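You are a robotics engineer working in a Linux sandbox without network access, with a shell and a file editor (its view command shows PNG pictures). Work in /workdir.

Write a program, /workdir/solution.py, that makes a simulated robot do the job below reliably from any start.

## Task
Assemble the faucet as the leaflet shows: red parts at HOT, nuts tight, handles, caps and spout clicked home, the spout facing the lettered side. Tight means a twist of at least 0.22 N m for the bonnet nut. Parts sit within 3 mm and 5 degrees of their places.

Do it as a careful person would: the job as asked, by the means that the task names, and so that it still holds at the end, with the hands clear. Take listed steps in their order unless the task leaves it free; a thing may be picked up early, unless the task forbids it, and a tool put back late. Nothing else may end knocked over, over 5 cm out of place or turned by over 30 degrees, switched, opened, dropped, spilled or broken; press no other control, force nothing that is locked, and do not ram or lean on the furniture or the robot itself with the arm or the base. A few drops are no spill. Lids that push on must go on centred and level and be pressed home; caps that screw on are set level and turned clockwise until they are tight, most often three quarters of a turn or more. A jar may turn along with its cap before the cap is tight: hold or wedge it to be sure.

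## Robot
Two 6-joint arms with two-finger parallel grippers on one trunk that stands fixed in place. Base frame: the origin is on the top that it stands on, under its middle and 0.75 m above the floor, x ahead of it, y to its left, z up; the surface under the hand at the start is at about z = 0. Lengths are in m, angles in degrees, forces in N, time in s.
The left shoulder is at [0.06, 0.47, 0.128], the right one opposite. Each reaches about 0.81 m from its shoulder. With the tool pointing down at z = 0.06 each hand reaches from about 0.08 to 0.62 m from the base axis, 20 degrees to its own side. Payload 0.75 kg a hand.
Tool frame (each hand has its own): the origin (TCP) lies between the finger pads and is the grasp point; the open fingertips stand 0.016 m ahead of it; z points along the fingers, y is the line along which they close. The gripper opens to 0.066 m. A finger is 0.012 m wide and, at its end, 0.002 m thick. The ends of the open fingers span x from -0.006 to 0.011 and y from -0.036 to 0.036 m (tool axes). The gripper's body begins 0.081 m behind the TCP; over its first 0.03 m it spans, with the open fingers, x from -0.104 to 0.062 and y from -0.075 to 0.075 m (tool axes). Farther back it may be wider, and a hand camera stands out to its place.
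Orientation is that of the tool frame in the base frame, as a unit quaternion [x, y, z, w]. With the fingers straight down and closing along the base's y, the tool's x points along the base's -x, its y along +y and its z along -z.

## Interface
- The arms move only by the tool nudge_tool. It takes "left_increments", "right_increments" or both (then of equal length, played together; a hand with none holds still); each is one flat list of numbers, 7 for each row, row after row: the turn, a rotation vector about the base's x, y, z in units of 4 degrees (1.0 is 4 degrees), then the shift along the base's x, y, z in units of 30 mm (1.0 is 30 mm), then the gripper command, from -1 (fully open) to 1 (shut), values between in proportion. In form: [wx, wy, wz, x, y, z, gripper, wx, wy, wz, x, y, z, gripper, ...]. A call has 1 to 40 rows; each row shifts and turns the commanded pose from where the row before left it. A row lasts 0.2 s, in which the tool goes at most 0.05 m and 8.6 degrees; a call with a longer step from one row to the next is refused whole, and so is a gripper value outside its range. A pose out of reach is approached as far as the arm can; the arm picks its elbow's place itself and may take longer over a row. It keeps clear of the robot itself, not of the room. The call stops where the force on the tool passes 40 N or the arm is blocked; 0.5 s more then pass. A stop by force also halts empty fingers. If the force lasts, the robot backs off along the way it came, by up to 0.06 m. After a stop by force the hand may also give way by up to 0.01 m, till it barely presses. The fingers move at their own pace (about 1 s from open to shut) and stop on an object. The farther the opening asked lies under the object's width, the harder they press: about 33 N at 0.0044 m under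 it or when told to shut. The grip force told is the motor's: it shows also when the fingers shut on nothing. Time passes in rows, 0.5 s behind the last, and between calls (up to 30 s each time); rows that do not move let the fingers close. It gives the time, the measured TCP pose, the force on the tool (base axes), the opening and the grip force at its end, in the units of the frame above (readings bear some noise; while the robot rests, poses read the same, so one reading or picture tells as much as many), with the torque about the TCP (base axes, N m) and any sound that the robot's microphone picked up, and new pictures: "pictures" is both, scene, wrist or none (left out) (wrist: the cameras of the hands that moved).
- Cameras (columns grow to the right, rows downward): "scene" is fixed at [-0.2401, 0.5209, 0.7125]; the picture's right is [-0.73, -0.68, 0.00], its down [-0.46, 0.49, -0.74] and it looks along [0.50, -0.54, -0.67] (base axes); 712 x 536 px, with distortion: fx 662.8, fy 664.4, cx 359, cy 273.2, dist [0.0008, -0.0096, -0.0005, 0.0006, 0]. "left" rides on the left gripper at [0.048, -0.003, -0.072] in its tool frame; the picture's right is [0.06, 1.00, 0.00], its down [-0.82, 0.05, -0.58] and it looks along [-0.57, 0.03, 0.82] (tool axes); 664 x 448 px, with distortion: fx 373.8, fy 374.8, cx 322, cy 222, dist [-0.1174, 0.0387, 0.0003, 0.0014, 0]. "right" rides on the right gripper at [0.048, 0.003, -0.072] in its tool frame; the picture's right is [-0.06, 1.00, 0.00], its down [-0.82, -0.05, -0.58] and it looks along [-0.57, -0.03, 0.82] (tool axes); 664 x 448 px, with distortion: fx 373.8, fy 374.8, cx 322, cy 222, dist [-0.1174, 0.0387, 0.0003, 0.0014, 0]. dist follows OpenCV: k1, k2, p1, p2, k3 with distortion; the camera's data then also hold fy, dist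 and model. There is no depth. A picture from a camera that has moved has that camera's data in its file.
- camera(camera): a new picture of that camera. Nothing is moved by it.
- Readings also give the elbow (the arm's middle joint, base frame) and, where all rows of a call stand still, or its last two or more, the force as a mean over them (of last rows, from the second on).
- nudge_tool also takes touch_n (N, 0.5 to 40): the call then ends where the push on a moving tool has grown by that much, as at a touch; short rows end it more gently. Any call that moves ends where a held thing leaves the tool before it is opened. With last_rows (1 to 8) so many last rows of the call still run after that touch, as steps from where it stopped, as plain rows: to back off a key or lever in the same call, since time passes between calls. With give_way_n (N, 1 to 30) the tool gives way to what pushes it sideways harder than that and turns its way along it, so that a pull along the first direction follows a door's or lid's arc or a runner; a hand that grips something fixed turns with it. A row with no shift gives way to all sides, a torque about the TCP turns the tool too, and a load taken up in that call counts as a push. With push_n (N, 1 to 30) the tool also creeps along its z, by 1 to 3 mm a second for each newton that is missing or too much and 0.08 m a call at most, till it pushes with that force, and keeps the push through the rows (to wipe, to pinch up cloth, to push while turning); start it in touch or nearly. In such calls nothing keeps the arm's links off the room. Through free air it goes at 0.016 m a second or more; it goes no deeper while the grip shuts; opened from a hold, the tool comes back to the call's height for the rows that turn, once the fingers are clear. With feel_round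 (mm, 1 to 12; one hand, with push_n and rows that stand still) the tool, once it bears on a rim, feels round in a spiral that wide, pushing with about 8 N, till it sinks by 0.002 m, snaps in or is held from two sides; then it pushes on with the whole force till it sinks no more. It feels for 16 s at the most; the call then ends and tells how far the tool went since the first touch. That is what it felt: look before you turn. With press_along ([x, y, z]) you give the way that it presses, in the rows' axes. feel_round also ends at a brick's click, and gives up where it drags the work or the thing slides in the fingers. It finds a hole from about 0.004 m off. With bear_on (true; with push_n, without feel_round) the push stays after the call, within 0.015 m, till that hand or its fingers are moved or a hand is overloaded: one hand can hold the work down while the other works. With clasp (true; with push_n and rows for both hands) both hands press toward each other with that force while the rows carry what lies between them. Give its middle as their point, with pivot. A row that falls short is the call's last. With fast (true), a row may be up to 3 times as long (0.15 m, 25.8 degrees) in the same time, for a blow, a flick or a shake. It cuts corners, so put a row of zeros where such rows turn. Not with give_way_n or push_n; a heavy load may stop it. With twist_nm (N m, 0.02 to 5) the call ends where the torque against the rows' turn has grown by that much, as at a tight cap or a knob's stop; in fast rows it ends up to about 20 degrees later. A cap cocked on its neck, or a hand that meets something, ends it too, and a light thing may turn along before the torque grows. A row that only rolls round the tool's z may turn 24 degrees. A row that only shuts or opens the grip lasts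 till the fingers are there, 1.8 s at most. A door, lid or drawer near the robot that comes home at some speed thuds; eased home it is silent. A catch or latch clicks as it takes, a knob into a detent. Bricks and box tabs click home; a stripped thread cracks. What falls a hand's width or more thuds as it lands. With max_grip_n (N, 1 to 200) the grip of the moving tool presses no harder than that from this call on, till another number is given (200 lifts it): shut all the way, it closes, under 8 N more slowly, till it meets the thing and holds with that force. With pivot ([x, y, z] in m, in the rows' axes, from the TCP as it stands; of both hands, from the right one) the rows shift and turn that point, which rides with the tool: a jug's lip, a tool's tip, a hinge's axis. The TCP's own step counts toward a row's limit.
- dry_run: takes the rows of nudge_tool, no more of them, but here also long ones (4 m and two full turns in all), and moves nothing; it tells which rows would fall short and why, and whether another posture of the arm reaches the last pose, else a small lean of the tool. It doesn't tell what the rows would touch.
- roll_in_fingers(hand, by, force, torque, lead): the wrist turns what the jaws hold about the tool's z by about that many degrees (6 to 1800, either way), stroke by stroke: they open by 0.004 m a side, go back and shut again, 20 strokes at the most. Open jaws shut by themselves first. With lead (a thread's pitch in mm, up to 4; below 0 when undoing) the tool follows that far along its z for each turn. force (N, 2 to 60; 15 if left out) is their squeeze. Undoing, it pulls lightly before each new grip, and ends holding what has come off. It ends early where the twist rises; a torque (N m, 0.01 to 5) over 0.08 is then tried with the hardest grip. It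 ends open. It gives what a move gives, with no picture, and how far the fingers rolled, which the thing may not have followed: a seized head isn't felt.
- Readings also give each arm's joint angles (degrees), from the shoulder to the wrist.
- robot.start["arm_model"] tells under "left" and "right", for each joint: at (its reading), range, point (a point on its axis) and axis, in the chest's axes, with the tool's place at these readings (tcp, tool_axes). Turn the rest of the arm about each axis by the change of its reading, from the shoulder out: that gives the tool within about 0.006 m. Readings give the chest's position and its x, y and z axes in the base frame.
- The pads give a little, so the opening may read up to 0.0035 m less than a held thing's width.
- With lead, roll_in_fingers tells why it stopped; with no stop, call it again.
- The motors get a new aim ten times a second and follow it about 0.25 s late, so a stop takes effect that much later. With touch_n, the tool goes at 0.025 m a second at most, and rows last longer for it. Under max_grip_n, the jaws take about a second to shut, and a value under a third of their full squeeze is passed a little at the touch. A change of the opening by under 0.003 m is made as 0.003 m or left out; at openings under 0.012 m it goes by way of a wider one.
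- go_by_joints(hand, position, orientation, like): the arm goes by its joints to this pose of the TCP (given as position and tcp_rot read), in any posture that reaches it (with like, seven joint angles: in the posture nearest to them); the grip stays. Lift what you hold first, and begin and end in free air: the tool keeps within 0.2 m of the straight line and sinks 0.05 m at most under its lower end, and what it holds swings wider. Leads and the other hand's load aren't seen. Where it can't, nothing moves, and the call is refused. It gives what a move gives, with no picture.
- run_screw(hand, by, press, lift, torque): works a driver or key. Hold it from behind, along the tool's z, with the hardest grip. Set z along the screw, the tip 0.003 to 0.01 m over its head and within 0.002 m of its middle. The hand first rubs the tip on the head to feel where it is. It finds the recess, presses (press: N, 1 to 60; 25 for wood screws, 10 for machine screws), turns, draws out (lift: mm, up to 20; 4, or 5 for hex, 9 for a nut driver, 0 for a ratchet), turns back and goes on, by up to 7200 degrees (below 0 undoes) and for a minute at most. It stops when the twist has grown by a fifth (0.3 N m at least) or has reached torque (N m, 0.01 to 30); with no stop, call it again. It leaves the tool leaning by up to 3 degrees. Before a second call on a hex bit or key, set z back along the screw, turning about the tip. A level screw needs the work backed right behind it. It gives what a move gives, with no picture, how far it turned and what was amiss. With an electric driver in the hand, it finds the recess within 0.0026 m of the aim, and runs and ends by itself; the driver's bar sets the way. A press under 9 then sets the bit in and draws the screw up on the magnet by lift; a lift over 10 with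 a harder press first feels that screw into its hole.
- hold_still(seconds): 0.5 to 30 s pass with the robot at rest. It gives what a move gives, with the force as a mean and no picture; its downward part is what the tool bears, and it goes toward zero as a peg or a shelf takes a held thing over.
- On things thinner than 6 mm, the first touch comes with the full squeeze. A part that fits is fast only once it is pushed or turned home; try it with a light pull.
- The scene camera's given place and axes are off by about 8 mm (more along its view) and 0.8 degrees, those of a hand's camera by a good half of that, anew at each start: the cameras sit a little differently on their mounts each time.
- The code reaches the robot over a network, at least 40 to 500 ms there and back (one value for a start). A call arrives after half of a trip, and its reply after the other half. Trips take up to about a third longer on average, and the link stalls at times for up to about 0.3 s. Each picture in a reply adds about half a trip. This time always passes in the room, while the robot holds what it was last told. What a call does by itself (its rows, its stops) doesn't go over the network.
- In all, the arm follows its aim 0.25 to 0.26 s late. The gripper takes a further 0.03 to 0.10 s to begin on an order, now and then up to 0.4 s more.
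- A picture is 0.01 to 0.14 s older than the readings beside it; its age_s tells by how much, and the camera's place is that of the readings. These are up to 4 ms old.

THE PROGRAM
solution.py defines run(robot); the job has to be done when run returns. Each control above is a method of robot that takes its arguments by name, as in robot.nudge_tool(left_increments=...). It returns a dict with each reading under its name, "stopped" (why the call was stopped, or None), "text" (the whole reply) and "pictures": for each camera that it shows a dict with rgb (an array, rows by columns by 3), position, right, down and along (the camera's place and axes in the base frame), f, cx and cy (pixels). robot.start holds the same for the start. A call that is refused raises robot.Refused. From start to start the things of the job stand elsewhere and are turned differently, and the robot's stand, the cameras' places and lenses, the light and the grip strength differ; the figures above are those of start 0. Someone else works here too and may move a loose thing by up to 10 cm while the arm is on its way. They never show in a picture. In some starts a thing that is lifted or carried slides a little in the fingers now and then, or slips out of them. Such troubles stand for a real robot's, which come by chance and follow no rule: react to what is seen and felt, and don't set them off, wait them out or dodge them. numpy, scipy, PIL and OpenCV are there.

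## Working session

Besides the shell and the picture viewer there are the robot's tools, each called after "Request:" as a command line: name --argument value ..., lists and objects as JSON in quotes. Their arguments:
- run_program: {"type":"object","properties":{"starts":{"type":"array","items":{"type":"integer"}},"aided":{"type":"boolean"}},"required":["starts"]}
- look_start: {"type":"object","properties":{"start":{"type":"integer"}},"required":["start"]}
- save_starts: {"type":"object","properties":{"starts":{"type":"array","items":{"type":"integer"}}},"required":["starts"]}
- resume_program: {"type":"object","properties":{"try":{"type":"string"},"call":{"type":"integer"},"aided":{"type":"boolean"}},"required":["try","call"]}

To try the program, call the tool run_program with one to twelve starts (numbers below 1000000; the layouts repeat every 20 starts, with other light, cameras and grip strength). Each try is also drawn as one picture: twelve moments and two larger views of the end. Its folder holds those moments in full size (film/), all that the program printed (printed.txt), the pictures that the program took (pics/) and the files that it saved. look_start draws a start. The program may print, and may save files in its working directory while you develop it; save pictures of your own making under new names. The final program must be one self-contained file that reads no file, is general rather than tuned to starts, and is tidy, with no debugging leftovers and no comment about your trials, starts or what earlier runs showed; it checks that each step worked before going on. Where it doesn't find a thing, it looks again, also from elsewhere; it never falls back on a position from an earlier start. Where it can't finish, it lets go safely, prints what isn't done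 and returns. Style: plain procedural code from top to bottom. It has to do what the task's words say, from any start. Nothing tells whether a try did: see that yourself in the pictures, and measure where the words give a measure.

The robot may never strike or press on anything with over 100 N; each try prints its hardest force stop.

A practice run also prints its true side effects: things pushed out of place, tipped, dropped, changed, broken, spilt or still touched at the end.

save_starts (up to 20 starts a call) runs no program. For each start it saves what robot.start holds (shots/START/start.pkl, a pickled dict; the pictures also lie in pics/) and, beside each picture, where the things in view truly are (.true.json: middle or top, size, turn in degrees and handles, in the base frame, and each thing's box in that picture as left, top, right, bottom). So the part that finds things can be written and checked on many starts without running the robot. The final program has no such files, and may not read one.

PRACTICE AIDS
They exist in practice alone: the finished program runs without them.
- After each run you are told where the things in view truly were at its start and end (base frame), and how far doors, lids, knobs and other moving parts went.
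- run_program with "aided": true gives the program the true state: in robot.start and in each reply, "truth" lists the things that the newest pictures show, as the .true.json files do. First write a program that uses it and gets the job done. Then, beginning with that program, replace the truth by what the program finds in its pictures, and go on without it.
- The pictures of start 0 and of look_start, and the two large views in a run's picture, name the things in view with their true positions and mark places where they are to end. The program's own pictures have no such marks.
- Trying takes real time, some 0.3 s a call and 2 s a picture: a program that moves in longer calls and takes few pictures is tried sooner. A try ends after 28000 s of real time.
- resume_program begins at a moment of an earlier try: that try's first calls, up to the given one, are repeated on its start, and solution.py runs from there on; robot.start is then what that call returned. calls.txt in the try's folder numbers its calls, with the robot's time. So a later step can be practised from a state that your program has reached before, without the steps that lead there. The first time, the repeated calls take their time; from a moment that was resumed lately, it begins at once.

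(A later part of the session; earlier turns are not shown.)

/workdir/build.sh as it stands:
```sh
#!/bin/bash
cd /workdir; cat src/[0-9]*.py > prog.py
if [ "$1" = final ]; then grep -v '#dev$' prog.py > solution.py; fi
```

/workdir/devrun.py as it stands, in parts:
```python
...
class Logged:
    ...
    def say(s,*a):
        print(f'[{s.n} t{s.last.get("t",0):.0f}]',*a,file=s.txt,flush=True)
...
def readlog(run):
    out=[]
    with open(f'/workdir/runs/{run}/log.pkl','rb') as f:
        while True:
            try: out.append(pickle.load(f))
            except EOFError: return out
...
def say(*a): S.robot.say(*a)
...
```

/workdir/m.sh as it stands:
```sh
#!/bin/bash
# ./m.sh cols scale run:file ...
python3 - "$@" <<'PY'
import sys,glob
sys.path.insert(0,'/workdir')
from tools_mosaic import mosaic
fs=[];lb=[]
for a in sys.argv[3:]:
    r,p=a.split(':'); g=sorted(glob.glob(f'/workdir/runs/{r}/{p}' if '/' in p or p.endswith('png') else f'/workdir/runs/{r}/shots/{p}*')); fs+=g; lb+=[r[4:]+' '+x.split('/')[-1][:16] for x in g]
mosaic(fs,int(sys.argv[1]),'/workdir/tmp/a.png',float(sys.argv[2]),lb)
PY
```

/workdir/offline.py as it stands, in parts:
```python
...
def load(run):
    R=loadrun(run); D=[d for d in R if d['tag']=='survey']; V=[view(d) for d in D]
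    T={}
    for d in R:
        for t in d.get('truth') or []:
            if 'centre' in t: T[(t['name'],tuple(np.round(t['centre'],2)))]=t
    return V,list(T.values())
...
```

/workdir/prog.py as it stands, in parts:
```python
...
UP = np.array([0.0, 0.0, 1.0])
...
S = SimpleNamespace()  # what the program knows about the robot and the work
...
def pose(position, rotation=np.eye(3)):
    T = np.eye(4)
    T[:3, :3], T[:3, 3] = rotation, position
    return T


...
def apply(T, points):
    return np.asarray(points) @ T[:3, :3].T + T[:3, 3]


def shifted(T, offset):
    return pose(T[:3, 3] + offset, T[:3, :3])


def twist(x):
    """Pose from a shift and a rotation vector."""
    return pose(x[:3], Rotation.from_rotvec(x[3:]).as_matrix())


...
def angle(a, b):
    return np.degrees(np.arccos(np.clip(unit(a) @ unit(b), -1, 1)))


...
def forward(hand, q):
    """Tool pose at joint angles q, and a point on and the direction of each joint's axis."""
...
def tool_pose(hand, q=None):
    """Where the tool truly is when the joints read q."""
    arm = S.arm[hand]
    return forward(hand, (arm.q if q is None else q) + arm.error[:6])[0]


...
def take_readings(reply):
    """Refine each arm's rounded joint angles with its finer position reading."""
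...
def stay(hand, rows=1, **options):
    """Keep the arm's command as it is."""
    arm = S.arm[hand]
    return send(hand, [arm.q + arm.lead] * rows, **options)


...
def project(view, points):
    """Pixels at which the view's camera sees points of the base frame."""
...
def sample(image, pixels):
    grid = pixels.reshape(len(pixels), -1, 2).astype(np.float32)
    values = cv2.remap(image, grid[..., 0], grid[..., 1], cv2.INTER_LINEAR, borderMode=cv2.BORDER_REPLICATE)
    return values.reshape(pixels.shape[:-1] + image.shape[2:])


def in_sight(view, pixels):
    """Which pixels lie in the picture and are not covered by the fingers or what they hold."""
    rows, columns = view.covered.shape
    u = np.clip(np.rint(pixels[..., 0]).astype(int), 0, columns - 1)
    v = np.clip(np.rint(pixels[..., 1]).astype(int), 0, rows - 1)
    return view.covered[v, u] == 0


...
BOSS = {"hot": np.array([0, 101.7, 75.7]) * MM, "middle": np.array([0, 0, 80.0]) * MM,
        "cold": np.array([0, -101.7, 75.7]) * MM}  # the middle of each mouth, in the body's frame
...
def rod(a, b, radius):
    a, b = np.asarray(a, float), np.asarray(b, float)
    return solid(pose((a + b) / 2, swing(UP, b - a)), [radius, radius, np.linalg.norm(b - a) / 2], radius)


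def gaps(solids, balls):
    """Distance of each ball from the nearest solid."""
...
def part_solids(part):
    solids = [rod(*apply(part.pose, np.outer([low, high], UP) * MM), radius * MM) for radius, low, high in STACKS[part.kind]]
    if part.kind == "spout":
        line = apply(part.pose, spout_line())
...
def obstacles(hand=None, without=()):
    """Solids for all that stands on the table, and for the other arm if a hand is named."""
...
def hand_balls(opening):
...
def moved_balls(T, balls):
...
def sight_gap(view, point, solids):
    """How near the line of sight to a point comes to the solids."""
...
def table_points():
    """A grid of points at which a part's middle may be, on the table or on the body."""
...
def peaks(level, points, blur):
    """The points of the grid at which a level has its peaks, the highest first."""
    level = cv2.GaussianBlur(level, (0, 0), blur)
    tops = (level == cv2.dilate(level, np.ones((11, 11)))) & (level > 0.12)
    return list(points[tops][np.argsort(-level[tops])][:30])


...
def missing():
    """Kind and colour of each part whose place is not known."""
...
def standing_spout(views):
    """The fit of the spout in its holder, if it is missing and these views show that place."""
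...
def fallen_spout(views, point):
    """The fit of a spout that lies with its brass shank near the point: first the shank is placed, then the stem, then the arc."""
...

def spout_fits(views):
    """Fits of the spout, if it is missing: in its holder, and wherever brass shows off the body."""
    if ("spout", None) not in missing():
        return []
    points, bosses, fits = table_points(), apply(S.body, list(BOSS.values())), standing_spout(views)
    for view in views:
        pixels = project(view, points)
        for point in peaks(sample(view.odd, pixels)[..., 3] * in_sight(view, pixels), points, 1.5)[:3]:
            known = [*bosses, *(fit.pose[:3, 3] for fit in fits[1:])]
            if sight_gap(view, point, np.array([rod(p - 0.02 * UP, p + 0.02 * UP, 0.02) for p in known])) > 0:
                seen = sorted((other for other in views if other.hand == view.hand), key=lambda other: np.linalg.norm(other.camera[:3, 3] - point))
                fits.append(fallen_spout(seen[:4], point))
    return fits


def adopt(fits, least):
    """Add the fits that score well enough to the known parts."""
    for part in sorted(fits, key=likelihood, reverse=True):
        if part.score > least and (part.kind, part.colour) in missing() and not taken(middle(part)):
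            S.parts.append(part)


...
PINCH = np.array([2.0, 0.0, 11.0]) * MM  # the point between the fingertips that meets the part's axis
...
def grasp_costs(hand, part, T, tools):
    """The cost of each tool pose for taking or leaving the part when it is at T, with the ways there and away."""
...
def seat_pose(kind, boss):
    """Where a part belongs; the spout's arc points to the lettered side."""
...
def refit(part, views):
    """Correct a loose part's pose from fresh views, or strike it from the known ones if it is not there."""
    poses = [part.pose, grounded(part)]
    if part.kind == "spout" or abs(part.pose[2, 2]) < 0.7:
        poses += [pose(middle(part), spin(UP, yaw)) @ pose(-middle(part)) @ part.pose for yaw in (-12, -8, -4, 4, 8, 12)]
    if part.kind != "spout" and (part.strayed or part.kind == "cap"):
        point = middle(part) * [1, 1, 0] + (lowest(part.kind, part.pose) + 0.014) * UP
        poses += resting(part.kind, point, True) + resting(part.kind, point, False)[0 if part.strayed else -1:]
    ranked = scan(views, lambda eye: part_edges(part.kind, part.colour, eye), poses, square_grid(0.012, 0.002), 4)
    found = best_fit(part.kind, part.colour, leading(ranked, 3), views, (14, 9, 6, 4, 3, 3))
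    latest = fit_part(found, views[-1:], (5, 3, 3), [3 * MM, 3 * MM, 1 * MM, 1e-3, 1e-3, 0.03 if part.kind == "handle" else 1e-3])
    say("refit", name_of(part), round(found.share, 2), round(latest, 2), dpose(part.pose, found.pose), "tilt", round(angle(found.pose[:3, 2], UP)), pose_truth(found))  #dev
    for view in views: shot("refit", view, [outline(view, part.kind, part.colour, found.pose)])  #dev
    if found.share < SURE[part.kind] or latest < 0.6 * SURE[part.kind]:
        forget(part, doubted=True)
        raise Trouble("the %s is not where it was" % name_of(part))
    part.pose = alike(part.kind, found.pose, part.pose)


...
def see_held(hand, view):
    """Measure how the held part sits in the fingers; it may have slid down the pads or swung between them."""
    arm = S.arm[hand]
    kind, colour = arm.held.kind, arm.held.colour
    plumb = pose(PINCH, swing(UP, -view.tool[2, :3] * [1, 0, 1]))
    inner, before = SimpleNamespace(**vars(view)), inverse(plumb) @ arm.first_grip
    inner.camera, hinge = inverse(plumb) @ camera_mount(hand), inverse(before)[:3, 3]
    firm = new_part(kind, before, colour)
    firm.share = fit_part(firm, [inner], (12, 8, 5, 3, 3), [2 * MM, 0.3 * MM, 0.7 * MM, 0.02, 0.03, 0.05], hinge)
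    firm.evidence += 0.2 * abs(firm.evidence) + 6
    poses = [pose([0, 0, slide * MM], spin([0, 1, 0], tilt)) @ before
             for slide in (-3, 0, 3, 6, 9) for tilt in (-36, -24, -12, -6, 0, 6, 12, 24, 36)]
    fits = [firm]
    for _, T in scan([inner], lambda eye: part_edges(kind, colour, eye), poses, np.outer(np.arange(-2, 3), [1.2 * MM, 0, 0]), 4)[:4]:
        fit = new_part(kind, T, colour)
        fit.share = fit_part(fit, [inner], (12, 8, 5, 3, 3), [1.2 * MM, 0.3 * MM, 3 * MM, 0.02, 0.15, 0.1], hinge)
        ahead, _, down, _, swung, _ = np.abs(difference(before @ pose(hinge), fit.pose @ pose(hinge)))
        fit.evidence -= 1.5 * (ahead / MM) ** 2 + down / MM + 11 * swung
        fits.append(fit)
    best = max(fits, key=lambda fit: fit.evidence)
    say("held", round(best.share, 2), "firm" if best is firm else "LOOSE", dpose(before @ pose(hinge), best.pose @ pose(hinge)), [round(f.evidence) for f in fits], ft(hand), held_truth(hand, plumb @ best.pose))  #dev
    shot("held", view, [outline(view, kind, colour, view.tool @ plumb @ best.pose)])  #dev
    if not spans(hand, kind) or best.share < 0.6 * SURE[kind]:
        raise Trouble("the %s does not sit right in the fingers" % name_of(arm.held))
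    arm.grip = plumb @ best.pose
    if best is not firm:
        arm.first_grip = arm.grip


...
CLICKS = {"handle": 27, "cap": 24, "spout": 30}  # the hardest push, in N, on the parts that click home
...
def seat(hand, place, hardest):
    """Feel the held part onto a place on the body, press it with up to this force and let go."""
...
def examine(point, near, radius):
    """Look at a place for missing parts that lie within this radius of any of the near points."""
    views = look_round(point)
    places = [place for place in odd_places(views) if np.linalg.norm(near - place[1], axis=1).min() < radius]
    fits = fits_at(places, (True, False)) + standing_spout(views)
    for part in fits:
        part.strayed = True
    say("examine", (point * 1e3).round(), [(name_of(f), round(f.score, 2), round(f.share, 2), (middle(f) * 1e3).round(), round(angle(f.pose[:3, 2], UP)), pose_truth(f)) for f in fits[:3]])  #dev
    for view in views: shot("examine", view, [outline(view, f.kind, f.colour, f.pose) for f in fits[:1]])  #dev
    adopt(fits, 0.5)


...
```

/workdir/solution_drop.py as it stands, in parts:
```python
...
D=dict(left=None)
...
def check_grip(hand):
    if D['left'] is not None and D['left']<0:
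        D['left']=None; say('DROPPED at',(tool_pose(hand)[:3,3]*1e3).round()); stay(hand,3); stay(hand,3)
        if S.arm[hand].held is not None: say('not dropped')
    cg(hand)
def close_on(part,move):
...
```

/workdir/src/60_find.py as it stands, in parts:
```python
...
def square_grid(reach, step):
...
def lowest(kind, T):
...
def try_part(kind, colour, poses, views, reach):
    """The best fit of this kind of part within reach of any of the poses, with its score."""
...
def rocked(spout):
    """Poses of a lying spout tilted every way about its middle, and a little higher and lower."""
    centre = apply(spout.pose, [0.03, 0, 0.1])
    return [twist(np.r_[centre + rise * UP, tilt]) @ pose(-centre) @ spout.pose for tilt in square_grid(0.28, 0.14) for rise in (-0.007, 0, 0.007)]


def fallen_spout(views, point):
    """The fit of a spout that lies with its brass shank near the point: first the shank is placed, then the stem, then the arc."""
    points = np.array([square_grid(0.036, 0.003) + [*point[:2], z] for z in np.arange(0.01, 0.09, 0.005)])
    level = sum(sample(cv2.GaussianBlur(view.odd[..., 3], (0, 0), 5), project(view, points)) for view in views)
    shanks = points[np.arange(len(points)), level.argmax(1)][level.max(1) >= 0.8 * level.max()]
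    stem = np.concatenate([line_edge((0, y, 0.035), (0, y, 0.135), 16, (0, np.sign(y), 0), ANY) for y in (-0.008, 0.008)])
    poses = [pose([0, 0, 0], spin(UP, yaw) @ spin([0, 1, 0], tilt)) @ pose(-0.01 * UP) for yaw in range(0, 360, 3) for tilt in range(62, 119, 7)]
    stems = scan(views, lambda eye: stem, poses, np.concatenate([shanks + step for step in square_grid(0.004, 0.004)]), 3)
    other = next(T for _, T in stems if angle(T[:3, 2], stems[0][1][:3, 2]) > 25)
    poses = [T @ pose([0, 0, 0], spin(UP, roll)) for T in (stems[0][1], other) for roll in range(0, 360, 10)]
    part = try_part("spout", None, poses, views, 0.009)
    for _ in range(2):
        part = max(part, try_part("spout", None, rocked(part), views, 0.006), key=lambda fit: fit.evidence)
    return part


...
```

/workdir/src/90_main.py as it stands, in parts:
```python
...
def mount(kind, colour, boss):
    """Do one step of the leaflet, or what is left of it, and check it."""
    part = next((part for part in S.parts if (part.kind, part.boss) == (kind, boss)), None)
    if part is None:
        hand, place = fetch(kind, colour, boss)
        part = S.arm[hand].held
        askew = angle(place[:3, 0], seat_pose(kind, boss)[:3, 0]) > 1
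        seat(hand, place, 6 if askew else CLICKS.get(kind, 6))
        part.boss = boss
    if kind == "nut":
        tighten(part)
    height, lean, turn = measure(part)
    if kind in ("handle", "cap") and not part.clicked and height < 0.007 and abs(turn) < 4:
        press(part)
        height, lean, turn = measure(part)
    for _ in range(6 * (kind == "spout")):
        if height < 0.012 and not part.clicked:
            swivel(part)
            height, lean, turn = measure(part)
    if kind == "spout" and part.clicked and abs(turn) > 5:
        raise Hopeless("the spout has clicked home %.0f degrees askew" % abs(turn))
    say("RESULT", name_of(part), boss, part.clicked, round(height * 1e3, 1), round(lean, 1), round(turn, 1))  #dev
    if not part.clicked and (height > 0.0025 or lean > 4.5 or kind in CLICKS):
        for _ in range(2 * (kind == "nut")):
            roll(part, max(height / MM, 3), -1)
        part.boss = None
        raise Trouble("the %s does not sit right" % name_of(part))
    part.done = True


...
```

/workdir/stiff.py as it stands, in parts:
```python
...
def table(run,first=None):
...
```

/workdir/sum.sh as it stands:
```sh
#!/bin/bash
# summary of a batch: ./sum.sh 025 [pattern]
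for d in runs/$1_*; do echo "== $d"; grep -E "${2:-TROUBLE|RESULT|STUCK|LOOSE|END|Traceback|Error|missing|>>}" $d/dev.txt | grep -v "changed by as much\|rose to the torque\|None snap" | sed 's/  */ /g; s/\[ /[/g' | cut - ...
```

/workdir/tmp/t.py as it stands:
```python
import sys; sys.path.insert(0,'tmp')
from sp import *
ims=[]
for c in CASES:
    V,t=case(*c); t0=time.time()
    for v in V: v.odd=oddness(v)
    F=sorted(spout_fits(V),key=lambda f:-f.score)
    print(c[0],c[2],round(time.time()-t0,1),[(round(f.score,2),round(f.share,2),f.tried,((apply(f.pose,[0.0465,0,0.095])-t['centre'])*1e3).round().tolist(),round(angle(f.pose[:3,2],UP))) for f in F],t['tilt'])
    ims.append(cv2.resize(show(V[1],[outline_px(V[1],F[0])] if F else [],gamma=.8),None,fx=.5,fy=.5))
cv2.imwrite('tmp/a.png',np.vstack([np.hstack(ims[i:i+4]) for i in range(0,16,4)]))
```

```bash
cd /workdir; python3 - <<'E'
p='src/60_find.py'; s=open(p).read()
s=s.replace('''    """Poses of a lying spout tilted every way about its middle, and a little higher and lower."""
    centre = apply(spout.pose, [0.03, 0, 0.1])
    return [twist(np.r_[centre + rise * UP, tilt]) @ pose(-centre) @ spout.pose for tilt in square_grid(0.28, 0.14) for rise in (-0.007, 0, 0.007)]
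''','''    """Poses of a lying spout tilted every way about its middle: at the same height, and touching the table."""
    centre = apply(spout.pose, [0.03, 0, 0.1])
    poses = [twist(np.r_[centre, tilt]) @ pose(-centre) @ spout.pose for tilt in square_grid(0.39, 0.13)]
    return poses + [shifted(T, (0.005 - lowest("spout", T)) * UP) for T in poses]
''')
s=s.replace('''    for _ in range(2):
        part = max(part, try_part("spout", None, rocked(part), views, 0.006), key=lambda fit: fit.evidence)
''','''    for reach in (0.012, 0.009, 0.006):
        if 0.3 < part.score < 0.85:
            part = max(part, try_part("spout", None, rocked(part), views, reach), key=lambda fit: fit.evidence)
''')
open(p,'w').write(s)
E
./build.sh; python3 - < tmp/t.py | sed 's/np.float64//g' | cut -c1-170
```

```text
034_start21 828 7.3 [((0.93), (0.75), 714, [2.0, -0.0, -0.0], 105), ((0.07), (0.07), 529, [151.0, 8.0, 62.0], 2)] 104
034_start21 846 9.4 [((0.71), (0.67), 593, [2.0, 1.0, -0.0], 105), ((0.08), (0.11), 267, [149.0, 9.0, 60.0], 11)] 104
034_start21 940 4.9 [((0.9), (0.74), 653, [2.0, -0.0, -0.0], 104), ((0.14), (0.14), 377, [165.0, 8.0, 60.0], 4)] 104
034_start21 954 9.8 [((0.78), (0.68), 743, [2.0, -0.0, -0.0], 105), ((0.14), (0.13), 302, [146.0, 3.0, 60.0], 5)] 104
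034_start21 1018 9.5 [((0.56), (0.52), 694, [2.0, 3.0, -1.0], 103), ((0.22), (0.17), 283, [135.0, 6.0, 62.0], 2)] 104
034_start21 1122 10.6 [((0.64), (0.61), 591, [3.0, 0.0, -0.0], 105), ((0.09), (0.1), 700, [161.0, -4.0, 63.0], 3)] 104
029_start59 1595 9.4 [((0.89), (0.66), 636, [4.0, 1.0, -0.0], 96), ((0.12), (0.15), 450, [158.0, -76.0, 57.0], 1)] 95
029_start59 1639 8.2 [((0.89), (0.68), 682, [3.0, 1.0, 0.0], 95), ((0.2), (0.2), 494, [203.0, -55.0, 53.0], 7)] 95
029_start59 1699 4.3 [((0.87), (0.7), 698, [4.0, 0.0, 1.0], 95), ((0.24), (0.21), 525, [183.0, -70.0, 54.0], 2)] 95
029_start59 1755 6.3 [((0.9), (0.69), 683, [3.0, 0.0, 1.0], 95), ((0.21), (0.21), 512, [182.0, -71.0, 54.0], 4)] 95
029_start59 1817 4.4 [((0.91), (0.69), 673, [3.0, 0.0, 1.0], 95), ((0.17), (0.2), 495, [202.0, -48.0, 56.0], 1)] 95
028_start2 752 18.7 [((0.66), (0.46), 708, [10.0, 5.0, -7.0], 91), ((0.54), (0.4), 581, [-42.0, 29.0, -44.0], 105), ((0.41), (0.33), 204, [-48.0, -26.0, 76.0], 1)] 97
028_start2 770 18.8 [((0.9), (0.59), 680, [5.0, 5.0, 2.0], 98), ((0.45), (0.35), 708, [-8.0, 10.0, 8.0], 101), ((0.35), (0.43), 134, [-69.0, -19.0, 76.0], 2)] 97
028_start2 778 14.9 [((0.87), (0.57), 688, [5.0, 5.0, 2.0], 98), ((0.49), (0.36), 717, [-6.0, 10.0, 10.0], 94), ((0.49), (0.4), 190, [-47.0, -25.0, 72.0], 2)] 97
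028_start2 790 21.1 [((0.51), (0.38), 798, [-6.0, 4.0, 9.0], 120), ((0.25), (0.23), 742, [-15.0, 65.0, 75.0], 2), ((0.2), (0.32), 107, [-252.0, -36.0, 41.0], 67), ((0.14)
028_start2 808 17.8 [((0.84), (0.55), 684, [5.0, 5.0, 3.0], 98), ((0.65), (0.44), 714, [7.0, 6.0, -14.0], 89), ((0.29), (0.4), 134, [-66.0, -27.0, 73.0], 6)] 97
```

```bash
cd /workdir; python3 - <<'E'
p='src/60_find.py'; s=open(p).read()
a=s.index('def spout_fits(views):'); b=s.index('def adopt(')
s=s[:a]+'''def spout_fits(views):
    """Fits of the spout, if it is missing: in its holder, and wherever unexplained brass shows."""
    points, fits = table_points(), standing_spout(views)
    explained = [rod(mouth - 0.02 * UP, mouth + 0.01 * UP, 0.02) for mouth in apply(S.body, list(BOSS.values()))]
    explained += S.scenery[1:] + [one for part in S.parts for one in part_solids(part)]
    for view in views if ("spout", None) in missing() else []:
        pixels = project(view, points)
        for point in peaks(sample(view.odd, pixels)[..., 3] * in_sight(view, pixels), points, 1.5)[:3]:
            if sight_gap(view, point, np.array(explained)) > 0.004:
                seen = sorted(views, key=lambda other: (other.hand != view.hand, np.linalg.norm(other.camera[:3, 3] - point)))
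                fits.append(fallen_spout(seen[:3], point))
                explained += part_solids(fits[-1])[:2]
    return fits


'''+s[b:]
s=s.replace('''    level = cv2.GaussianBlur(level, (0, 0), blur)
''','''    level = 0.98 * cv2.GaussianBlur(level, (0, 0), blur) + 0.02 * cv2.GaussianBlur(level, (0, 0), 4 * blur)
''')
open(p,'w').write(s)
p='src/90_main.py'; s=open(p).read()
s=s.replace('(True, False)) + standing_spout(views)','(True, False)) + spout_fits(views)')
open(p,'w').write(s)
p='src/70_grasp.py'; s=open(p).read()
s=s.replace('''    if part.kind != "spout" and (part.strayed''','''    if part.kind == "spout" and part.pose[2, 2] < 0.7:
        poses += rocked(part)
    if part.kind != "spout" and (part.strayed''')
s=s.replace('''for slide in (-3, 0, 3, 6, 9) for tilt''','''for slide in range(-3, 25 if kind == "spout" else 10, 3) for tilt''')
open(p,'w').write(s)
E
./build.sh; grep -n "spout_fits\|standing_spout" prog.py; python3 - < tmp/t.py | sed 's/np.float64//g' | cut -c1-150; ./sum.sh 032 CHECKPOINT 100 | grep step11
```

```text
1316:def standing_spout(views):
1347:def spout_fits(views):
1349:    points, fits = table_points(), standing_spout(views)
1371:    places, fits = odd_places(views), standing_spout(views)
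2075:    fits = fits_at(places, (True, False)) + spout_fits(views)
2117:            for guess in sorted(fits_at(odd_places(views), (True, False)) + spout_fits(views), key=likelihood)[:-6:-1]:
034_start21 828 7.6 [((0.93), (0.75), 714, [2.0, -0.0, -0.0], 105), ((0.07), (0.07), 529, [151.0, 8.0, 62.0], 2)] 104
034_start21 846 9.6 [((0.71), (0.67), 593, [2.0, 1.0, -0.0], 105), ((0.08), (0.11), 267, [149.0, 9.0, 60.0], 11)] 104
034_start21 940 5.0 [((0.9), (0.74), 653, [2.0, -0.0, -0.0], 104), ((0.14), (0.14), 377, [165.0, 8.0, 60.0], 4)] 104
034_start21 954 9.7 [((0.78), (0.68), 743, [2.0, -0.0, -0.0], 105), ((0.14), (0.13), 302, [146.0, 3.0, 60.0], 5)] 104
034_start21 1018 18.0 [((0.56), (0.52), 694, [2.0, 3.0, -1.0], 103), ((0.41), (0.37), 768, [-19.0, 149.0, -35.0], 122), ((0.22), (0.17), 283, [135.0, 
034_start21 1122 11.0 [((0.64), (0.61), 591, [3.0, 0.0, -0.0], 105), ((0.09), (0.1), 700, [161.0, -4.0, 63.0], 3)] 104
029_start59 1595 9.4 [((0.89), (0.66), 636, [4.0, 1.0, -0.0], 96), ((0.12), (0.15), 450, [158.0, -76.0, 57.0], 1)] 95
029_start59 1639 8.1 [((0.89), (0.68), 682, [3.0, 1.0, 0.0], 95), ((0.2), (0.2), 494, [203.0, -55.0, 53.0], 7)] 95
029_start59 1699 4.3 [((0.87), (0.7), 698, [4.0, 0.0, 1.0], 95), ((0.24), (0.21), 525, [183.0, -70.0, 54.0], 2)] 95
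029_start59 1755 6.4 [((0.9), (0.69), 683, [3.0, 0.0, 1.0], 95), ((0.21), (0.21), 512, [182.0, -71.0, 54.0], 4)] 95
029_start59 1817 4.3 [((0.91), (0.69), 673, [3.0, 0.0, 1.0], 95), ((0.17), (0.2), 495, [202.0, -48.0, 56.0], 1)] 95
028_start2 752 19.1 [((0.66), (0.46), 708, [10.0, 5.0, -7.0], 91), ((0.54), (0.4), 581, [-42.0, 29.0, -44.0], 105), ((0.41), (0.33), 204, [-48.0, -26.
028_start2 770 19.3 [((0.9), (0.59), 680, [5.0, 5.0, 2.0], 98), ((0.45), (0.35), 708, [-8.0, 10.0, 8.0], 101), ((0.35), (0.43), 134, [-69.0, -19.0, 76
028_start2 778 15.3 [((0.87), (0.57), 688, [5.0, 5.0, 2.0], 98), ((0.49), (0.36), 717, [-6.0, 10.0, 10.0], 94), ((0.49), (0.4), 190, [-47.0, -25.0, 72
028_start2 790 22.9 [((0.51), (0.38), 798, [-6.0, 4.0, 9.0], 120), ((0.25), (0.23), 742, [-15.0, 65.0, 75.0], 2), ((0.2), (0.32), 107, [-252.0, -36.0,
028_start2 808 19.0 [((0.84), (0.55), 684, [5.0, 5.0, 3.0], 98), ((0.65), (0.44), 714, [7.0, 6.0, -14.0], 89), ((0.29), (0.4), 134, [-66.0, -27.0, 73.
[774 t1386] CHECKPOINT step11 774
[757 t1467] CHECKPOINT step11 757
[836 t1506] CHECKPOINT step11 836
[857 t1568] CHECKPOINT step11 857
[856 t1560] CHECKPOINT step11 856
[817 t1525] CHECKPOINT step11 817
```

```bash
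cd /workdir; python3 - <<'E'
s=open('solution_drop.py').read()
s=s.replace('''D['left']=None; say('DROPPED at',(tool_pose(hand)[:3,3]*1e3).round()); stay(hand,3); stay(hand,3)''','''say('DROPPED at',(tool_pose(hand)[:3,3]*1e3).round())
        S.robot.nudge_tool(**{hand+'_increments':[0,0,0,0,0,0,-1]*8}); D['left']=None
        take_readings(S.robot.nudge_tool(**{hand+'_increments':[0,0,0,0,0,0,1]*8}))''')
open('solution_drop.py','w').write(s)
E
cp solution_drop.py solution.py; echo "032_start21 step11 12" > tmp/resume.txt; cat runs/032_start21/calls.txt | sed -n 780,812p | cut -c1-110
```

```text
780 1397.8 s nudge_tool
781 1399.0 s nudge_tool
782 1400.2 s nudge_tool
783 1401.0 s nudge_tool
784 1402.6 s nudge_tool
785 1403.7 s nudge_tool
786 1404.5 s nudge_tool
787 1413.7 s nudge_tool
788 1417.3 s nudge_tool
789 1418.2 s nudge_tool
790 1420.0 s nudge_tool
791 1421.0 s nudge_tool
792 1421.9 s nudge_tool
793 1422.7 s nudge_tool
794 1423.5 s nudge_tool
795 1424.4 s nudge_tool
796 1425.2 s nudge_tool
797 1426.0 s nudge_tool
798 1426.9 s nudge_tool
799 1427.7 s nudge_tool
800 1428.5 s nudge_tool
801 1429.5 s nudge_tool
802 1430.3 s nudge_tool
803 1431.2 s nudge_tool
804 1432.0 s nudge_tool
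805 1433.0 s nudge_tool
806 1433.8 s nudge_tool
807 1434.6 s nudge_tool
808 1435.5 s nudge_tool
809 1436.3 s nudge_tool
810 1437.1 s nudge_tool
811 1438.0 s nudge_tool
812 1438.8 s nudge_tool
```

Request:
resume_program --try "032_start21" --call 774 --aided true

```text
start 21: the program ran to its end; ended at 1443 s after 26 calls; force stops 0; side effects: none; picture: runs/035_start21/film.png
truly, at the start (base frame, m): faucet body middle [0.31, -0.07, 0.04], turned -90.0 degrees; hot valve middle [0.453, 0.306, 0.035], turned 9.0 degrees; bell cover middle [0.47, 0.236, 0.026], turned -138.0 degrees; cold valve middle [0.422, 0.052, 0.01], turned 2.0 degrees; bell cover middle [0.269, 0.139, 0.026], turned -177.0 degrees; spout sleeve middle [0.223, -0.451, 0.02], turned -1.0 degrees; bonnet nut middle [0.365, 0.204, 0.016], turned -24.0 degrees; cross handle middle [0.361, -0.294, 0.021], turned -97.0 degrees; hot index cap middle [0.231, -0.378, 0.015], turned -86.0 degrees; bonnet nut middle [0.321, 0.289, 0.016], turned -7.0 degrees; cross handle middle [0.327, -0.44, 0.021], turned 83.0 degrees; cold index cap middle [0.277, -0.278, 0.015], turned -97.0 degrees; gooseneck spout middle [0.444, -0.351, 0.104], turned -7.0 degrees; faucet valve board middle [0.345, 0.223, 0.004], turned -90.0 degrees; faucet leaflet middle [0.621, -0.035, 0.133], turned -91.0 degrees; faucet trim board middle [0.352, -0.363, 0.015], turned -97.0 degrees
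truly, at the end (base frame, m): faucet body middle [0.308, -0.074, 0.04], turned -91.0 degrees; hot valve middle [0.31, 0.027, 0.083], turned -6.0 degrees; bell cover middle [0.311, 0.027, 0.074], turned 176.0 degrees; cold valve middle [0.305, -0.176, 0.083], turned -78.0 degrees; bell cover middle [0.306, -0.176, 0.074], turned 63.0 degrees; spout sleeve middle [0.308, -0.074, 0.068], turned -3.0 degrees; cross handle middle [0.306, -0.176, 0.109], turned 179.0 degrees; hot index cap middle [0.31, 0.028, 0.125], turned 47.0 degrees; cross handle middle [0.31, 0.028, 0.109], turned 87.0 degrees; cold index cap middle [0.306, -0.176, 0.125], turned -169.0 degrees; gooseneck spout middle [0.352, -0.449, 0.021], turned -13.0 degrees; faucet trim board middle [0.352, -0.363, 0.015], turned -97.0 degrees; faucet valve board middle [0.345, 0.223, 0.004], turned -90.0 degrees; checked towel middle [0.641, 0.404, 0.019], its own corners [[0.602, 0.506, 0.001], [0.549, 0.411, 0.001], [0.719, 0.351, 0.01], [0.722, 0.385, 0.001]], 22% lying open
```

```bash
cd /workdir; sed 's/np.float64//g' runs/035_start21/dev.txt | cut -c1-260 | tail -30
```

```text
    try: f(*a)
         ~^^^^
  File "/workdir/prog.py", line 2282, in work
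    trouble = insist(note_table) or insist(mount, *undone()[0])
                                    ~~~~~~^^^^^^^^^^^^^^^^^^^^^
  File "/workdir/prog.py", line 2257, in insist
    trouble = attempt(recover) or attempt(action, *arguments)
                                  ~~~~~~~^^^^^^^^^^^^^^^^^^^^
  File "/workdir/prog.py", line 2244, in attempt
    action(*arguments)
    ~~~~~~^^^^^^^^^^^^
  File "/workdir/prog.py", line 2185, in mount
    hand, place = fetch(kind, colour, boss)
                  ~~~~~^^^^^^^^^^^^^^^^^^^^
  File "/workdir/prog.py", line 2160, in fetch
    move = next_move(locate(kind, colour, boss), boss)
                     ~~~~~~^^^^^^^^^^^^^^^^^^^^
  File "/workdir/prog.py", line 2126, in locate
    search_near(kind, colour, boss)
    ~~~~~~~~~~~^^^^^^^^^^^^^^^^^^^^
  File "/workdir/prog.py", line 2103, in search_near
    examine(point, np.array(changes), 0.045)
    ~~~~~~~^^^^^^^^^^^^^^^^^^^^^^^^^^^^^^^^^
  File "/workdir/prog.py", line 2074, in examine
    places = [place for place in odd_places(views) if np.linalg.norm(near - place[1], axis=1).min() < radius]
                                 ~~~~~~~~~~^^^^^^^
  File "/workdir/prog.py", line 1183, in odd_places
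    total += sample(view.odd, pixels) * weight[..., None]
ValueError: operands could not be broadcast together with shapes (160,340,3) (160,340,4) (160,340,3) 
```

```bash
cd /workdir; sed -i 's/total += sample(view.odd, pixels) \* weight/total += sample(view.odd, pixels)[..., :3] * weight/' src/60_find.py; ./build.sh; grep -n "total += sample" prog.py
```

```text
1183:        total += sample(view.odd, pixels)[..., :3] * weight[..., None]
```

Request:
resume_program --try "032_start21" --call 774 --aided true

```text
start 21: the program ran to its end; ended at 1568 s after 86 calls; force stops 0; side effects: none; picture: runs/036_start21/film.png
truly, at the start (base frame, m): faucet body middle [0.31, -0.07, 0.04], turned -90.0 degrees; hot valve middle [0.453, 0.306, 0.035], turned 9.0 degrees; bell cover middle [0.47, 0.236, 0.026], turned -138.0 degrees; cold valve middle [0.422, 0.052, 0.01], turned 2.0 degrees; bell cover middle [0.269, 0.139, 0.026], turned -177.0 degrees; spout sleeve middle [0.223, -0.451, 0.02], turned -1.0 degrees; bonnet nut middle [0.365, 0.204, 0.016], turned -24.0 degrees; cross handle middle [0.361, -0.294, 0.021], turned -97.0 degrees; hot index cap middle [0.231, -0.378, 0.015], turned -86.0 degrees; bonnet nut middle [0.321, 0.289, 0.016], turned -7.0 degrees; cross handle middle [0.327, -0.44, 0.021], turned 83.0 degrees; cold index cap middle [0.277, -0.278, 0.015], turned -97.0 degrees; gooseneck spout middle [0.444, -0.351, 0.104], turned -7.0 degrees; faucet valve board middle [0.345, 0.223, 0.004], turned -90.0 degrees; faucet leaflet middle [0.621, -0.035, 0.133], turned -91.0 degrees; faucet trim board middle [0.352, -0.363, 0.015], turned -97.0 degrees
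truly, at the end (base frame, m): faucet body middle [0.308, -0.074, 0.04], turned -91.0 degrees; bell cover middle [0.311, 0.027, 0.074], turned 176.0 degrees; bell cover middle [0.306, -0.176, 0.074], turned 63.0 degrees; spout sleeve middle [0.308, -0.074, 0.068], turned -3.0 degrees; cross handle middle [0.306, -0.176, 0.109], turned 179.0 degrees; hot index cap middle [0.31, 0.028, 0.125], turned 47.0 degrees; cross handle middle [0.31, 0.028, 0.109], turned 87.0 degrees; cold index cap middle [0.306, -0.176, 0.125], turned -169.0 degrees; gooseneck spout middle [0.262, -0.07, 0.155], turned -95.0 degrees; faucet trim board middle [0.351, -0.364, 0.015], turned -97.0 degrees; faucet valve board middle [0.345, 0.223, 0.004], turned -90.0 degrees; checked towel middle [0.641, 0.404, 0.019], its own corners [[0.602, 0.506, 0.001], [0.549, 0.411, 0.001], [0.719, 0.351, 0.01], [0.722, 0.385, 0.001]], 22% lying open
```

```bash
cd /workdir; sed 's/np.float64//g' runs/036_start21/dev.txt | grep -v "sink" | cut -c1-230 | tail -40
```

```text
[774 t1386] restored 032_start21 step11 1386.5 1386.5
[776 t1390] PLAN spout middle right 13.3 tilt 8 at [ 454. -300.   10.] to None
[780 t1398] refit spout 0.65 0.57 [-0.11  0.33  0.39  0.25  0.2  -0.18] tilt 3 TRUTH d[-1.8  0.1  1.2] tilt 3
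[787 t1405] at grasp [-0.15  0.35 -0.68  0.11 -0.06  0.24] F[0.3 0.8 1.4] M[-0.04  0.07 -0.01] w35.9 g0.0
[788 t1407] shut [-0.12  0.35 -2.02 -0.02  0.08  0.28] F[-0.7 -1.2  6.1] M[-0.05 -0.03  0.03] w16.1 g28.0
[790 t1408] held 0.56 firm [ 1.82 -0.27 -0.01 -0.63 -0.51 -1.47] [54, 33, -4, -13, 31] F[ 0.   0.8 -4.2] M[ 0.1  -0.1  -0.04] w16.1 g27.7 TRUTH d[-3.3 -1.4  0.1] tilt 3 vs 2
[791 t1418]    >> nudge_tool None thud, thud
[792 t1422] DROPPED at [281. -71. 236.]
[794 t1427] not dropped
[794 t1427] TROUBLE the spout slipped out of the fingers check_grip < check_grip < send < play < travel < hover
[796 t1434] changes [[284.0, -640.0, 18.0], [300.0, -508.0, 18.0], [364.0, -524.0, 18.0], [484.0, -352.0, 18.0], [92.0, -256.0, 18.0]]
[802 t1447] examine [ 284. -640.   18.] [('spout', (0.97), (0.77), array([ 290., -657.,   17.]), 94, 'TRUTH d[-1.8  1.9 -0.1] tilt 93'), ('spout', (0.48), (0.39), array([ 274., -661.,    5.]), 60, 'TRUTH d[12.   7.7  0.4] tilt 93'
[802 t1447] PLAN spout middle right 14.4 tilt 46 at [ 270. -673.   18.] to None
[806 t1486] refit spout 0.71 0.71 [ 0.07  0.46 -0.08  3.07  2.05  0.12] tilt 93 TRUTH d[-1.5  1.1 -3.6] tilt 93
[810 t1493] at grasp [ 0.09 -0.56  0.6   0.07  0.16 -0.24] F[ 2.4  0.1 -0.7] M[ 0.    0.   -0.03] w35.7 g0.0
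[811 t1495] shut [-0.37 -0.58  0.43  0.01  0.21 -0.24] F[ 4.  -0.5  0.9] M[ 0.18 -0.01 -0.12] w16.1 g28.2
[813 t1497] held 0.78 firm [-0.4   0.    0.6  -0.   -1.18  0.07] [40, 21, -9, -2, -47] F[-0.6  0.  -4.2] M[-0.12 -0.08 -0.04] w16.1 g28.3 TRUTH d[-1.   0.1 -1.4] tilt 94 vs 94
[816 t1510] held 0.69 firm [-0.77  0.28  0.01  0.44  0.82  0.12] [33, 11, -30, -14, -28] F[ 1.7 -0.8  0. ] M[-0.04 -0.01  0.05] w16.1 g27.7 TRUTH d[0.3 5.7 0.4] tilt 1 vs 2
[816 t1510] body 0.84 38 marks 7 7 [-0.13 -1.32  0.    0.   -0.01 -0.03]
[818 t1517] body 0.88 169 marks 116 125 [ 0.44 -0.17 -0.01  0.01  0.01  0.1 ]
[852 t1549]    >> nudge_tool None snap
[859 t1563] body 0.8 208 marks 110 114 [ 0.51  0.01  0.01  0.01 -0.01 -0.07]
[859 t1563] measure spout 0.65 [-0.68 -0.26  0.57 -0.13  0.18 -3.55] [84, 78, 72, 47, 29, 31, 98, 91, 92, 90, 38, 30, 110, 113, 113, 112, 75, 30] TRUTH d[0.5 3.2 0. ] tilt 0 yaw -4.0
[859 t1563] RESULT spout middle True 0.6 0.2 -3.6
[859 t1563] CHECKPOINT step12 859
[860 t1568] END 0
```

```bash
cd /workdir; python3 - <<'E'
p='src/90_main.py'; s=open(p).read()
s=s.replace('''        askew = angle(place[:3, 0], seat_pose(kind, boss)[:3, 0]) > 1
        seat(hand, place, 6 if askew else CLICKS.get(kind, 6))
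''','''        askew = angle(place[:3, 0], seat_pose(kind, boss)[:3, 0]) > 1
        slanted = angle(S.arm[hand].grip[:3, 2], -UP) > 28
        seat(hand, place, 6 if kind == "spout" and (askew or slanted) else CLICKS.get(kind, 6))
''')
open(p,'w').write(s)
E
./build.sh; echo "032_start25 step11 5" > tmp/resume.txt
```

```text
(no output)
```

Request:
resume_program --try "032_start25" --call 757 --aided true

```text
start 25: the program ran to its end; ended at 1772 s after 135 calls; force stops 1, the hardest at 48 N; side effects: none; picture: runs/037_start25/film.png
truly, at the start (base frame, m): faucet body middle [0.275, -0.112, 0.04], turned -96.0 degrees; hot valve middle [0.243, 0.173, 0.035], turned -20.0 degrees; bell cover middle [0.416, 0.291, 0.023], turned -177.0 degrees; cold valve middle [0.371, 0.074, 0.035], turned 42.0 degrees; bell cover middle [0.412, 0.156, 0.026], turned -178.0 degrees; spout sleeve middle [0.225, -0.532, 0.02], turned 3.0 degrees; bonnet nut middle [0.317, 0.199, 0.016], turned -42.0 degrees; cross handle middle [0.28, -0.355, 0.021], turned 162.0 degrees; hot index cap middle [0.199, -0.411, 0.015], turned -5.0 degrees; bonnet nut middle [0.23, 0.256, 0.016], turned 49.0 degrees; cross handle middle [0.296, -0.439, 0.021], turned -91.0 degrees; cold index cap middle [0.199, -0.359, 0.015], turned -128.0 degrees; gooseneck spout middle [0.387, -0.391, 0.104], turned -1.0 degrees; faucet valve board middle [0.285, 0.188, 0.004], turned -96.0 degrees; faucet leaflet middle [0.559, 0.004, 0.133], turned -87.0 degrees; faucet trim board middle [0.296, -0.414, 0.015], turned -91.0 degrees
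truly, at the end (base frame, m): faucet body middle [0.273, -0.112, 0.04], turned -96.0 degrees; bell cover middle [0.283, -0.012, 0.074], turned 65.0 degrees; cold valve middle [0.263, -0.214, 0.083], turned 40.0 degrees; bell cover middle [0.263, -0.214, 0.074], turned 163.0 degrees; spout sleeve middle [0.273, -0.112, 0.068], turned 74.0 degrees; bonnet nut middle [0.283, -0.011, 0.073], turned -96.0 degrees; cross handle middle [0.283, -0.011, 0.109], turned -96.0 degrees; gooseneck spout middle [0.227, -0.108, 0.155], turned -95.0 degrees; faucet trim board middle [0.296, -0.414, 0.015], turned -91.0 degrees; faucet valve board middle [0.286, 0.188, 0.004], turned -96.0 degrees; checked towel middle [0.591, 0.354, 0.019], its own corners [[0.552, 0.456, 0.001], [0.498, 0.361, 0.001], [0.669, 0.301, 0.009], [0.67, 0.336, 0.001]], 22% lying open
```

```bash
cd /workdir; sed 's/np.float64//g' runs/037_start25/dev.txt | grep -v "sink\|at grasp\|shut\| body " | cut -c1-200 | tail -40;  echo "032_start32 step11 22" > tmp/resume.txt
```

```text
[757 t1467] restored 032_start25 step11 1467.2 1467.2
[759 t1472] PLAN spout middle right 7.8 tilt 8 at [ 388. -340.   10.] to None
[763 t1480] refit spout 0.68 0.65 [-0.16  0.46  1.44  0.96 -0.02  0.14] tilt 4 TRUTH d[1.1 1.3 0.5] tilt 3
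[769 t1488] held 0.56 firm [ 2.63 -0.05  0.13 -0.42 -0.95 -0.39] [54, -16, -12, 1, -15] F[-0.6  0.9 -4. ] M[ 0.11 -0.08  0.  ] w16.2 g32.4 TRUTH d[ 1.5 -0.5 -0.3] tilt 3 vs 3
[771 t1501] DROPPED at [ 270. -112.  237.]
[773 t1507] not dropped
[773 t1507] TROUBLE the spout slipped out of the fingers check_grip < check_grip < send < play < travel < hover
[775 t1514] changes [[268.0, -380.0, 18.0], [468.0, -308.0, 18.0], [472.0, -348.0, 18.0], [420.0, -424.0, 18.0], [456.0, -388.0, 18.0], [276.0, -544.0, 18.0], [352.0, -356.0, 18.0], [220.0, -504.0, 18
[781 t1525] examine [ 268. -380.   18.] [('spout', (0.22), (0.18), array([ 392., -348.,   35.]), 2, 'TRUTH d[ -72.2 -132.1  -81.8] tilt 93'), ('spout', (0.73), (0.63), array([ 312., -348.,   26.]), 94
[781 t1525] PLAN spout middle right 18.3 tilt 4 at [ 324. -326.   28.] to [ 408. -462.   26.]
[785 t1548] refit spout 0.7 0.57 [ 0.14  0.51  0.75 -2.13 -6.58 -0.93] tilt 96 TRUTH d[ 2.1 -1.1 -3.9] tilt 93
[791 t1558] held 0.7 firm [-0.49  0.19  0.31 -0.03 -1.22  0.35] [41, 26, 19, 27, 27] F[ 0.2  0.7 -4.7] M[ 0.18 -0.06 -0.02] w16.2 g32.4 TRUTH d[-0.1 -1.3 -3.3] tilt 95 vs 97
[793 t1563] held 0.52 firm [ 0.15 -0.18 -0.18  0.02 -0.96 -0.28] [24, 16, 11, 14, 14] F[ 0.7 -0.2 -1.1] M[ 0.15  0.01 -0.04] w16.2 g32.0 TRUTH d[-0.2 -0.3 -4. ] tilt 89 vs 90
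[796 t1568]    >> nudge_tool stopped in row 7 (right hand): the force on the tool changed by as much as was asked; the  None
[796 t1568] down [-1.26  1.08 -2.24 -0.12  0.14  0.04] F[ 0.1  0.  -0.1] M[ 0.07 -0.16  0.06] w16.2 g32.0
[799 t1571] PLAN spout middle right 11.2 tilt 50 at [ 408. -462.   26.] to None
[803 t1584] refit spout 0.62 0.55 [-3.63 -0.62  3.72  5.42 -3.49 -1.55] tilt 96 TRUTH d[ 2.1 -0.6 -0.2] tilt 96
[805 t1590]    >> nudge_tool stopped in row 3 (right hand): the force on the tool passed its limit at 48 N (the reading None
[805 t1590] TROUBLE the right arm was stopped play < glide < close_on < close_on < take < fetch
[807 t1592] PLAN spout middle right 15.9 tilt 46 at [ 405. -462.   30.] to None
[812 t1614] refit spout 0.52 0.6 [ 3.73  2.8  -1.96 -7.4  -5.26 -1.24] tilt 95 TRUTH d[-0.1 -3.4 -7.6] tilt 96
[812 t1614] PLAN spout middle right 16.3 tilt 46 at [ 408. -459.   28.] to None
[816 t1631] refit spout 0.67 0.61 [-4.   -2.88  1.75  6.43  3.54  1.39] tilt 97 TRUTH d[ 1.9 -0.3 -0.5] tilt 96
[822 t1641] held 0.69 firm [-0.05  0.33 -0.32 -0.    0.87 -0.34] [43, 25, -37, -11, 5] F[ 0.  -0.2 -3.7] M[ 0.01 -0.02 -0.06] w16.2 g31.7 TRUTH d[ 1.6  0.3 -0.9] tilt 96 vs 96
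[824 t1651] held 0.63 firm [-0.01  0.59  0.14 -0.12  0.22 -0.44] [36, 20, -8, 21, 25] F[0.7 0.3 0.2] M[-0.06 -0.03  0.07] w16.2 g31.8 TRUTH d[0.5 0.4 0. ] tilt 1 vs 1
[866 t1716] measure spout 0.66 [-0.26 -0.01  0.53 -0.45 -2.05 -1.74] [57, 79, 65, 22, 6, -6, 148, 131, 119, 81, 22, -9, 69, 85, 53, 22, 2, -4] TRUTH d[-2.8  1.1  0. ] tilt 2 yaw -1.0
[866 t1716] SWIVEL right 2.2 2 2 [0.   0.   0.09] 30
[871 t1736] refit spout 0.67 0.51 [ 0.46  0.3   0.61  0.04 -0.49 -0.  ] tilt 3 TRUTH d[ 1.  -1.3  1. ] tilt 2
[878 t1745]    turned 2 [-0.57  0.2  -0.47 -0.06 -0.26  0.06] F[-3.8 -2.2 -0.6] M[ 0.03 -0.07 -0.04] w16.2 g32.2
[884 t1751]    >> nudge_tool None snap
[891 t1763] measure spout 0.75 [-0.31  0.2  -0.28  0.02 -0.01 -0.04] [189, 185, 176, 170, 92, 71, 191, 182, 175, 169, 90, 72, 182, 168, 166, 170, 110, 57] TRUTH d[ 0.2 -0.9 -0. ] tilt 0 yaw 1.0
[891 t1763] RESULT spout middle True -0.3 0.0 -0.0
[891 t1763] CHECKPOINT step12 891
[892 t1772] END 0
```

```bash
cd /workdir; ls -l --time-style=full-iso runs/037_start25 runs/037_start25/rec | awk '{print $7,$9}' | sed -n '1,16p;$p'; ls -l --time-style=full-iso runs/034_start21/rec | awk '{print $7,$9}' | sed -n '2p;$p';  ls -l --time-style=full-iso runs/035_start21/ tmp/resume.txt prog.py | awk '{print $7,$9}'; uptime
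```

```text
 
 
00:00:00.000000000 calls.txt
16:34:05.461452348 ck_step12.pkl
16:25:56.485431723 ck_tr773.pkl
16:28:14.614216791 ck_tr805.pkl
16:34:19.006851705 dev.txt
16:36:28.625458386 film
00:00:00.000000000 film.png
16:34:19.006851705 log.pkl
16:34:03.533094187 pics
15:42:58.508550522 printed.txt
16:34:03.545452267 rec
16:34:05.453452347 shots
15:42:58.004733922 solution.py
 
16:34:03.548516398 0891.pkl
14:50:39.165281961 0000.pkl
15:13:50.629611383 1203.pkl
15:42:12.880935607 prog.py
16:36:35.461458674 tmp/resume.txt
 
 
 
00:00:00.000000000 calls.txt
15:31:22.065293614 ck_tr792.pkl
15:31:34.349294132 dev.txt
15:32:48.705297268 film
00:00:00.000000000 film.png
15:31:34.297294130 log.pkl
15:31:34.285223058 pics
15:30:54.353171506 printed.txt
15:31:34.297294130 rec
15:31:26.765293812 shots
15:30:53.844354592 solution.py
 16:37:29 up 12:05,  0 users,  load average: 0.31, 0.12, 0.04
```

```bash
cd /workdir; ./m.sh 4 0.5 037_start25:0803 037_start25:0812 037_start25:0816 037_start25:0785; grep "^\[80[3-5]" runs/037_start25/dev.txt | cut -c1-330
```

```text
[803 t1584] refit spout 0.62 0.55 [-3.63 -0.62  3.72  5.42 -3.49 -1.55] tilt 96 TRUTH d[ 2.1 -0.6 -0.2] tilt 96
[805 t1590]    >> nudge_tool stopped in row 3 (right hand): the force on the tool passed its limit at 48 N (the reading None
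[805 t1590] TROUBLE the right arm was stopped play < glide < close_on < close_on < take < fetch
```

View /workdir/tmp/a.png

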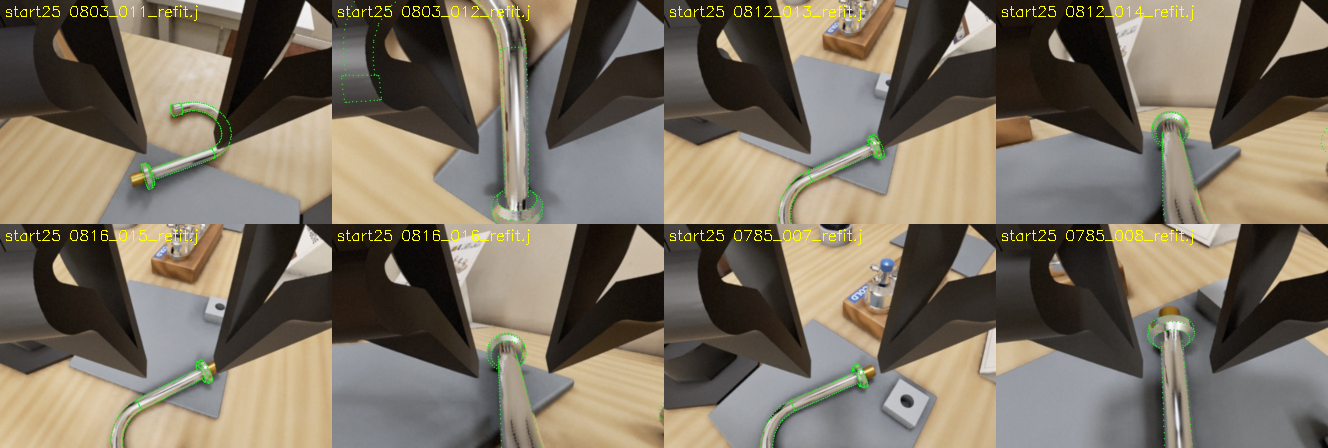

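```bash
cd /workdir; for r in runs/032_* runs/033_* runs/029_*; do echo $r $(stat -c %y $r/solution.py | cut -c12-19) $(ls -lt --time-style=full-iso $r/pics | sed -n '2p;$p' | awk '{print substr($7,1,8)}') $(wc -l < $r/calls.txt); done
cat > tmp/t.py <<'E'
from offline import *
c=pickle.load(open('runs/037_start25/ck_tr805.pkl','rb')); vars(S).update(c['state'])
for n,l in c['frames']:
    if n=='close_on': part,move,T=l['part'],l['move'],l['T']
print(part.pose, T, tool_pose('right'))
for X in (T,tool_pose('right')):
    b=moved_balls(X,hand_balls(S.arm['right'].width)); g=gaps(obstacles(without=[part]),b); f=np.minimum(gaps(S.boards,b),b[:,2]-b[:,3]); o=gaps(np.array(part_solids(part)),b)
    print(g.min()*1e3,g.argmin(),f.min()*1e3,f.argmin(),o.min()*1e3,o.argmin())
print(grasp_costs('right',part,part.pose,T[None]), apply(move.grasp,PINCH))
q=S.arm['right'].q; print(np.degrees(q), forward('right',q)[1])
L=readlog('037_start25')
for d in L:
    if d['n'] in(804,805): print(d['text'][:700])
E
python3 - < tmp/t.py
```

```text
runs/032_start21 13:33:12 00:00:00 00:00:00 829
runs/032_start25 13:32:34 00:00:00 00:00:00 823
runs/032_start32 13:32:41 00:00:00 00:00:00 887
runs/032_start33 13:32:41 00:00:00 00:00:00 917
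runs/032_start37 13:32:41 00:00:00 00:00:00 913
runs/032_start66 13:33:22 00:00:00 00:00:00 914
runs/033_start100 14:06:25 00:00:00 00:00:00 837
runs/033_start104 14:06:24 00:00:00 00:00:00 1021
runs/029_start31 11:46:08 00:00:00 00:00:00 957
runs/029_start43 11:46:08 00:00:00 00:00:00 1270
runs/029_start46 11:46:44 00:00:00 00:00:00 931
runs/029_start47 11:46:09 00:00:00 00:00:00 1477
runs/029_start50 11:46:41 00:00:00 00:00:00 933
runs/029_start59 11:46:05 00:00:00 00:00:00 1893Traceback (most recent call last):
  File "<stdin>", line 4, in <module>
KeyError: 'T'
```

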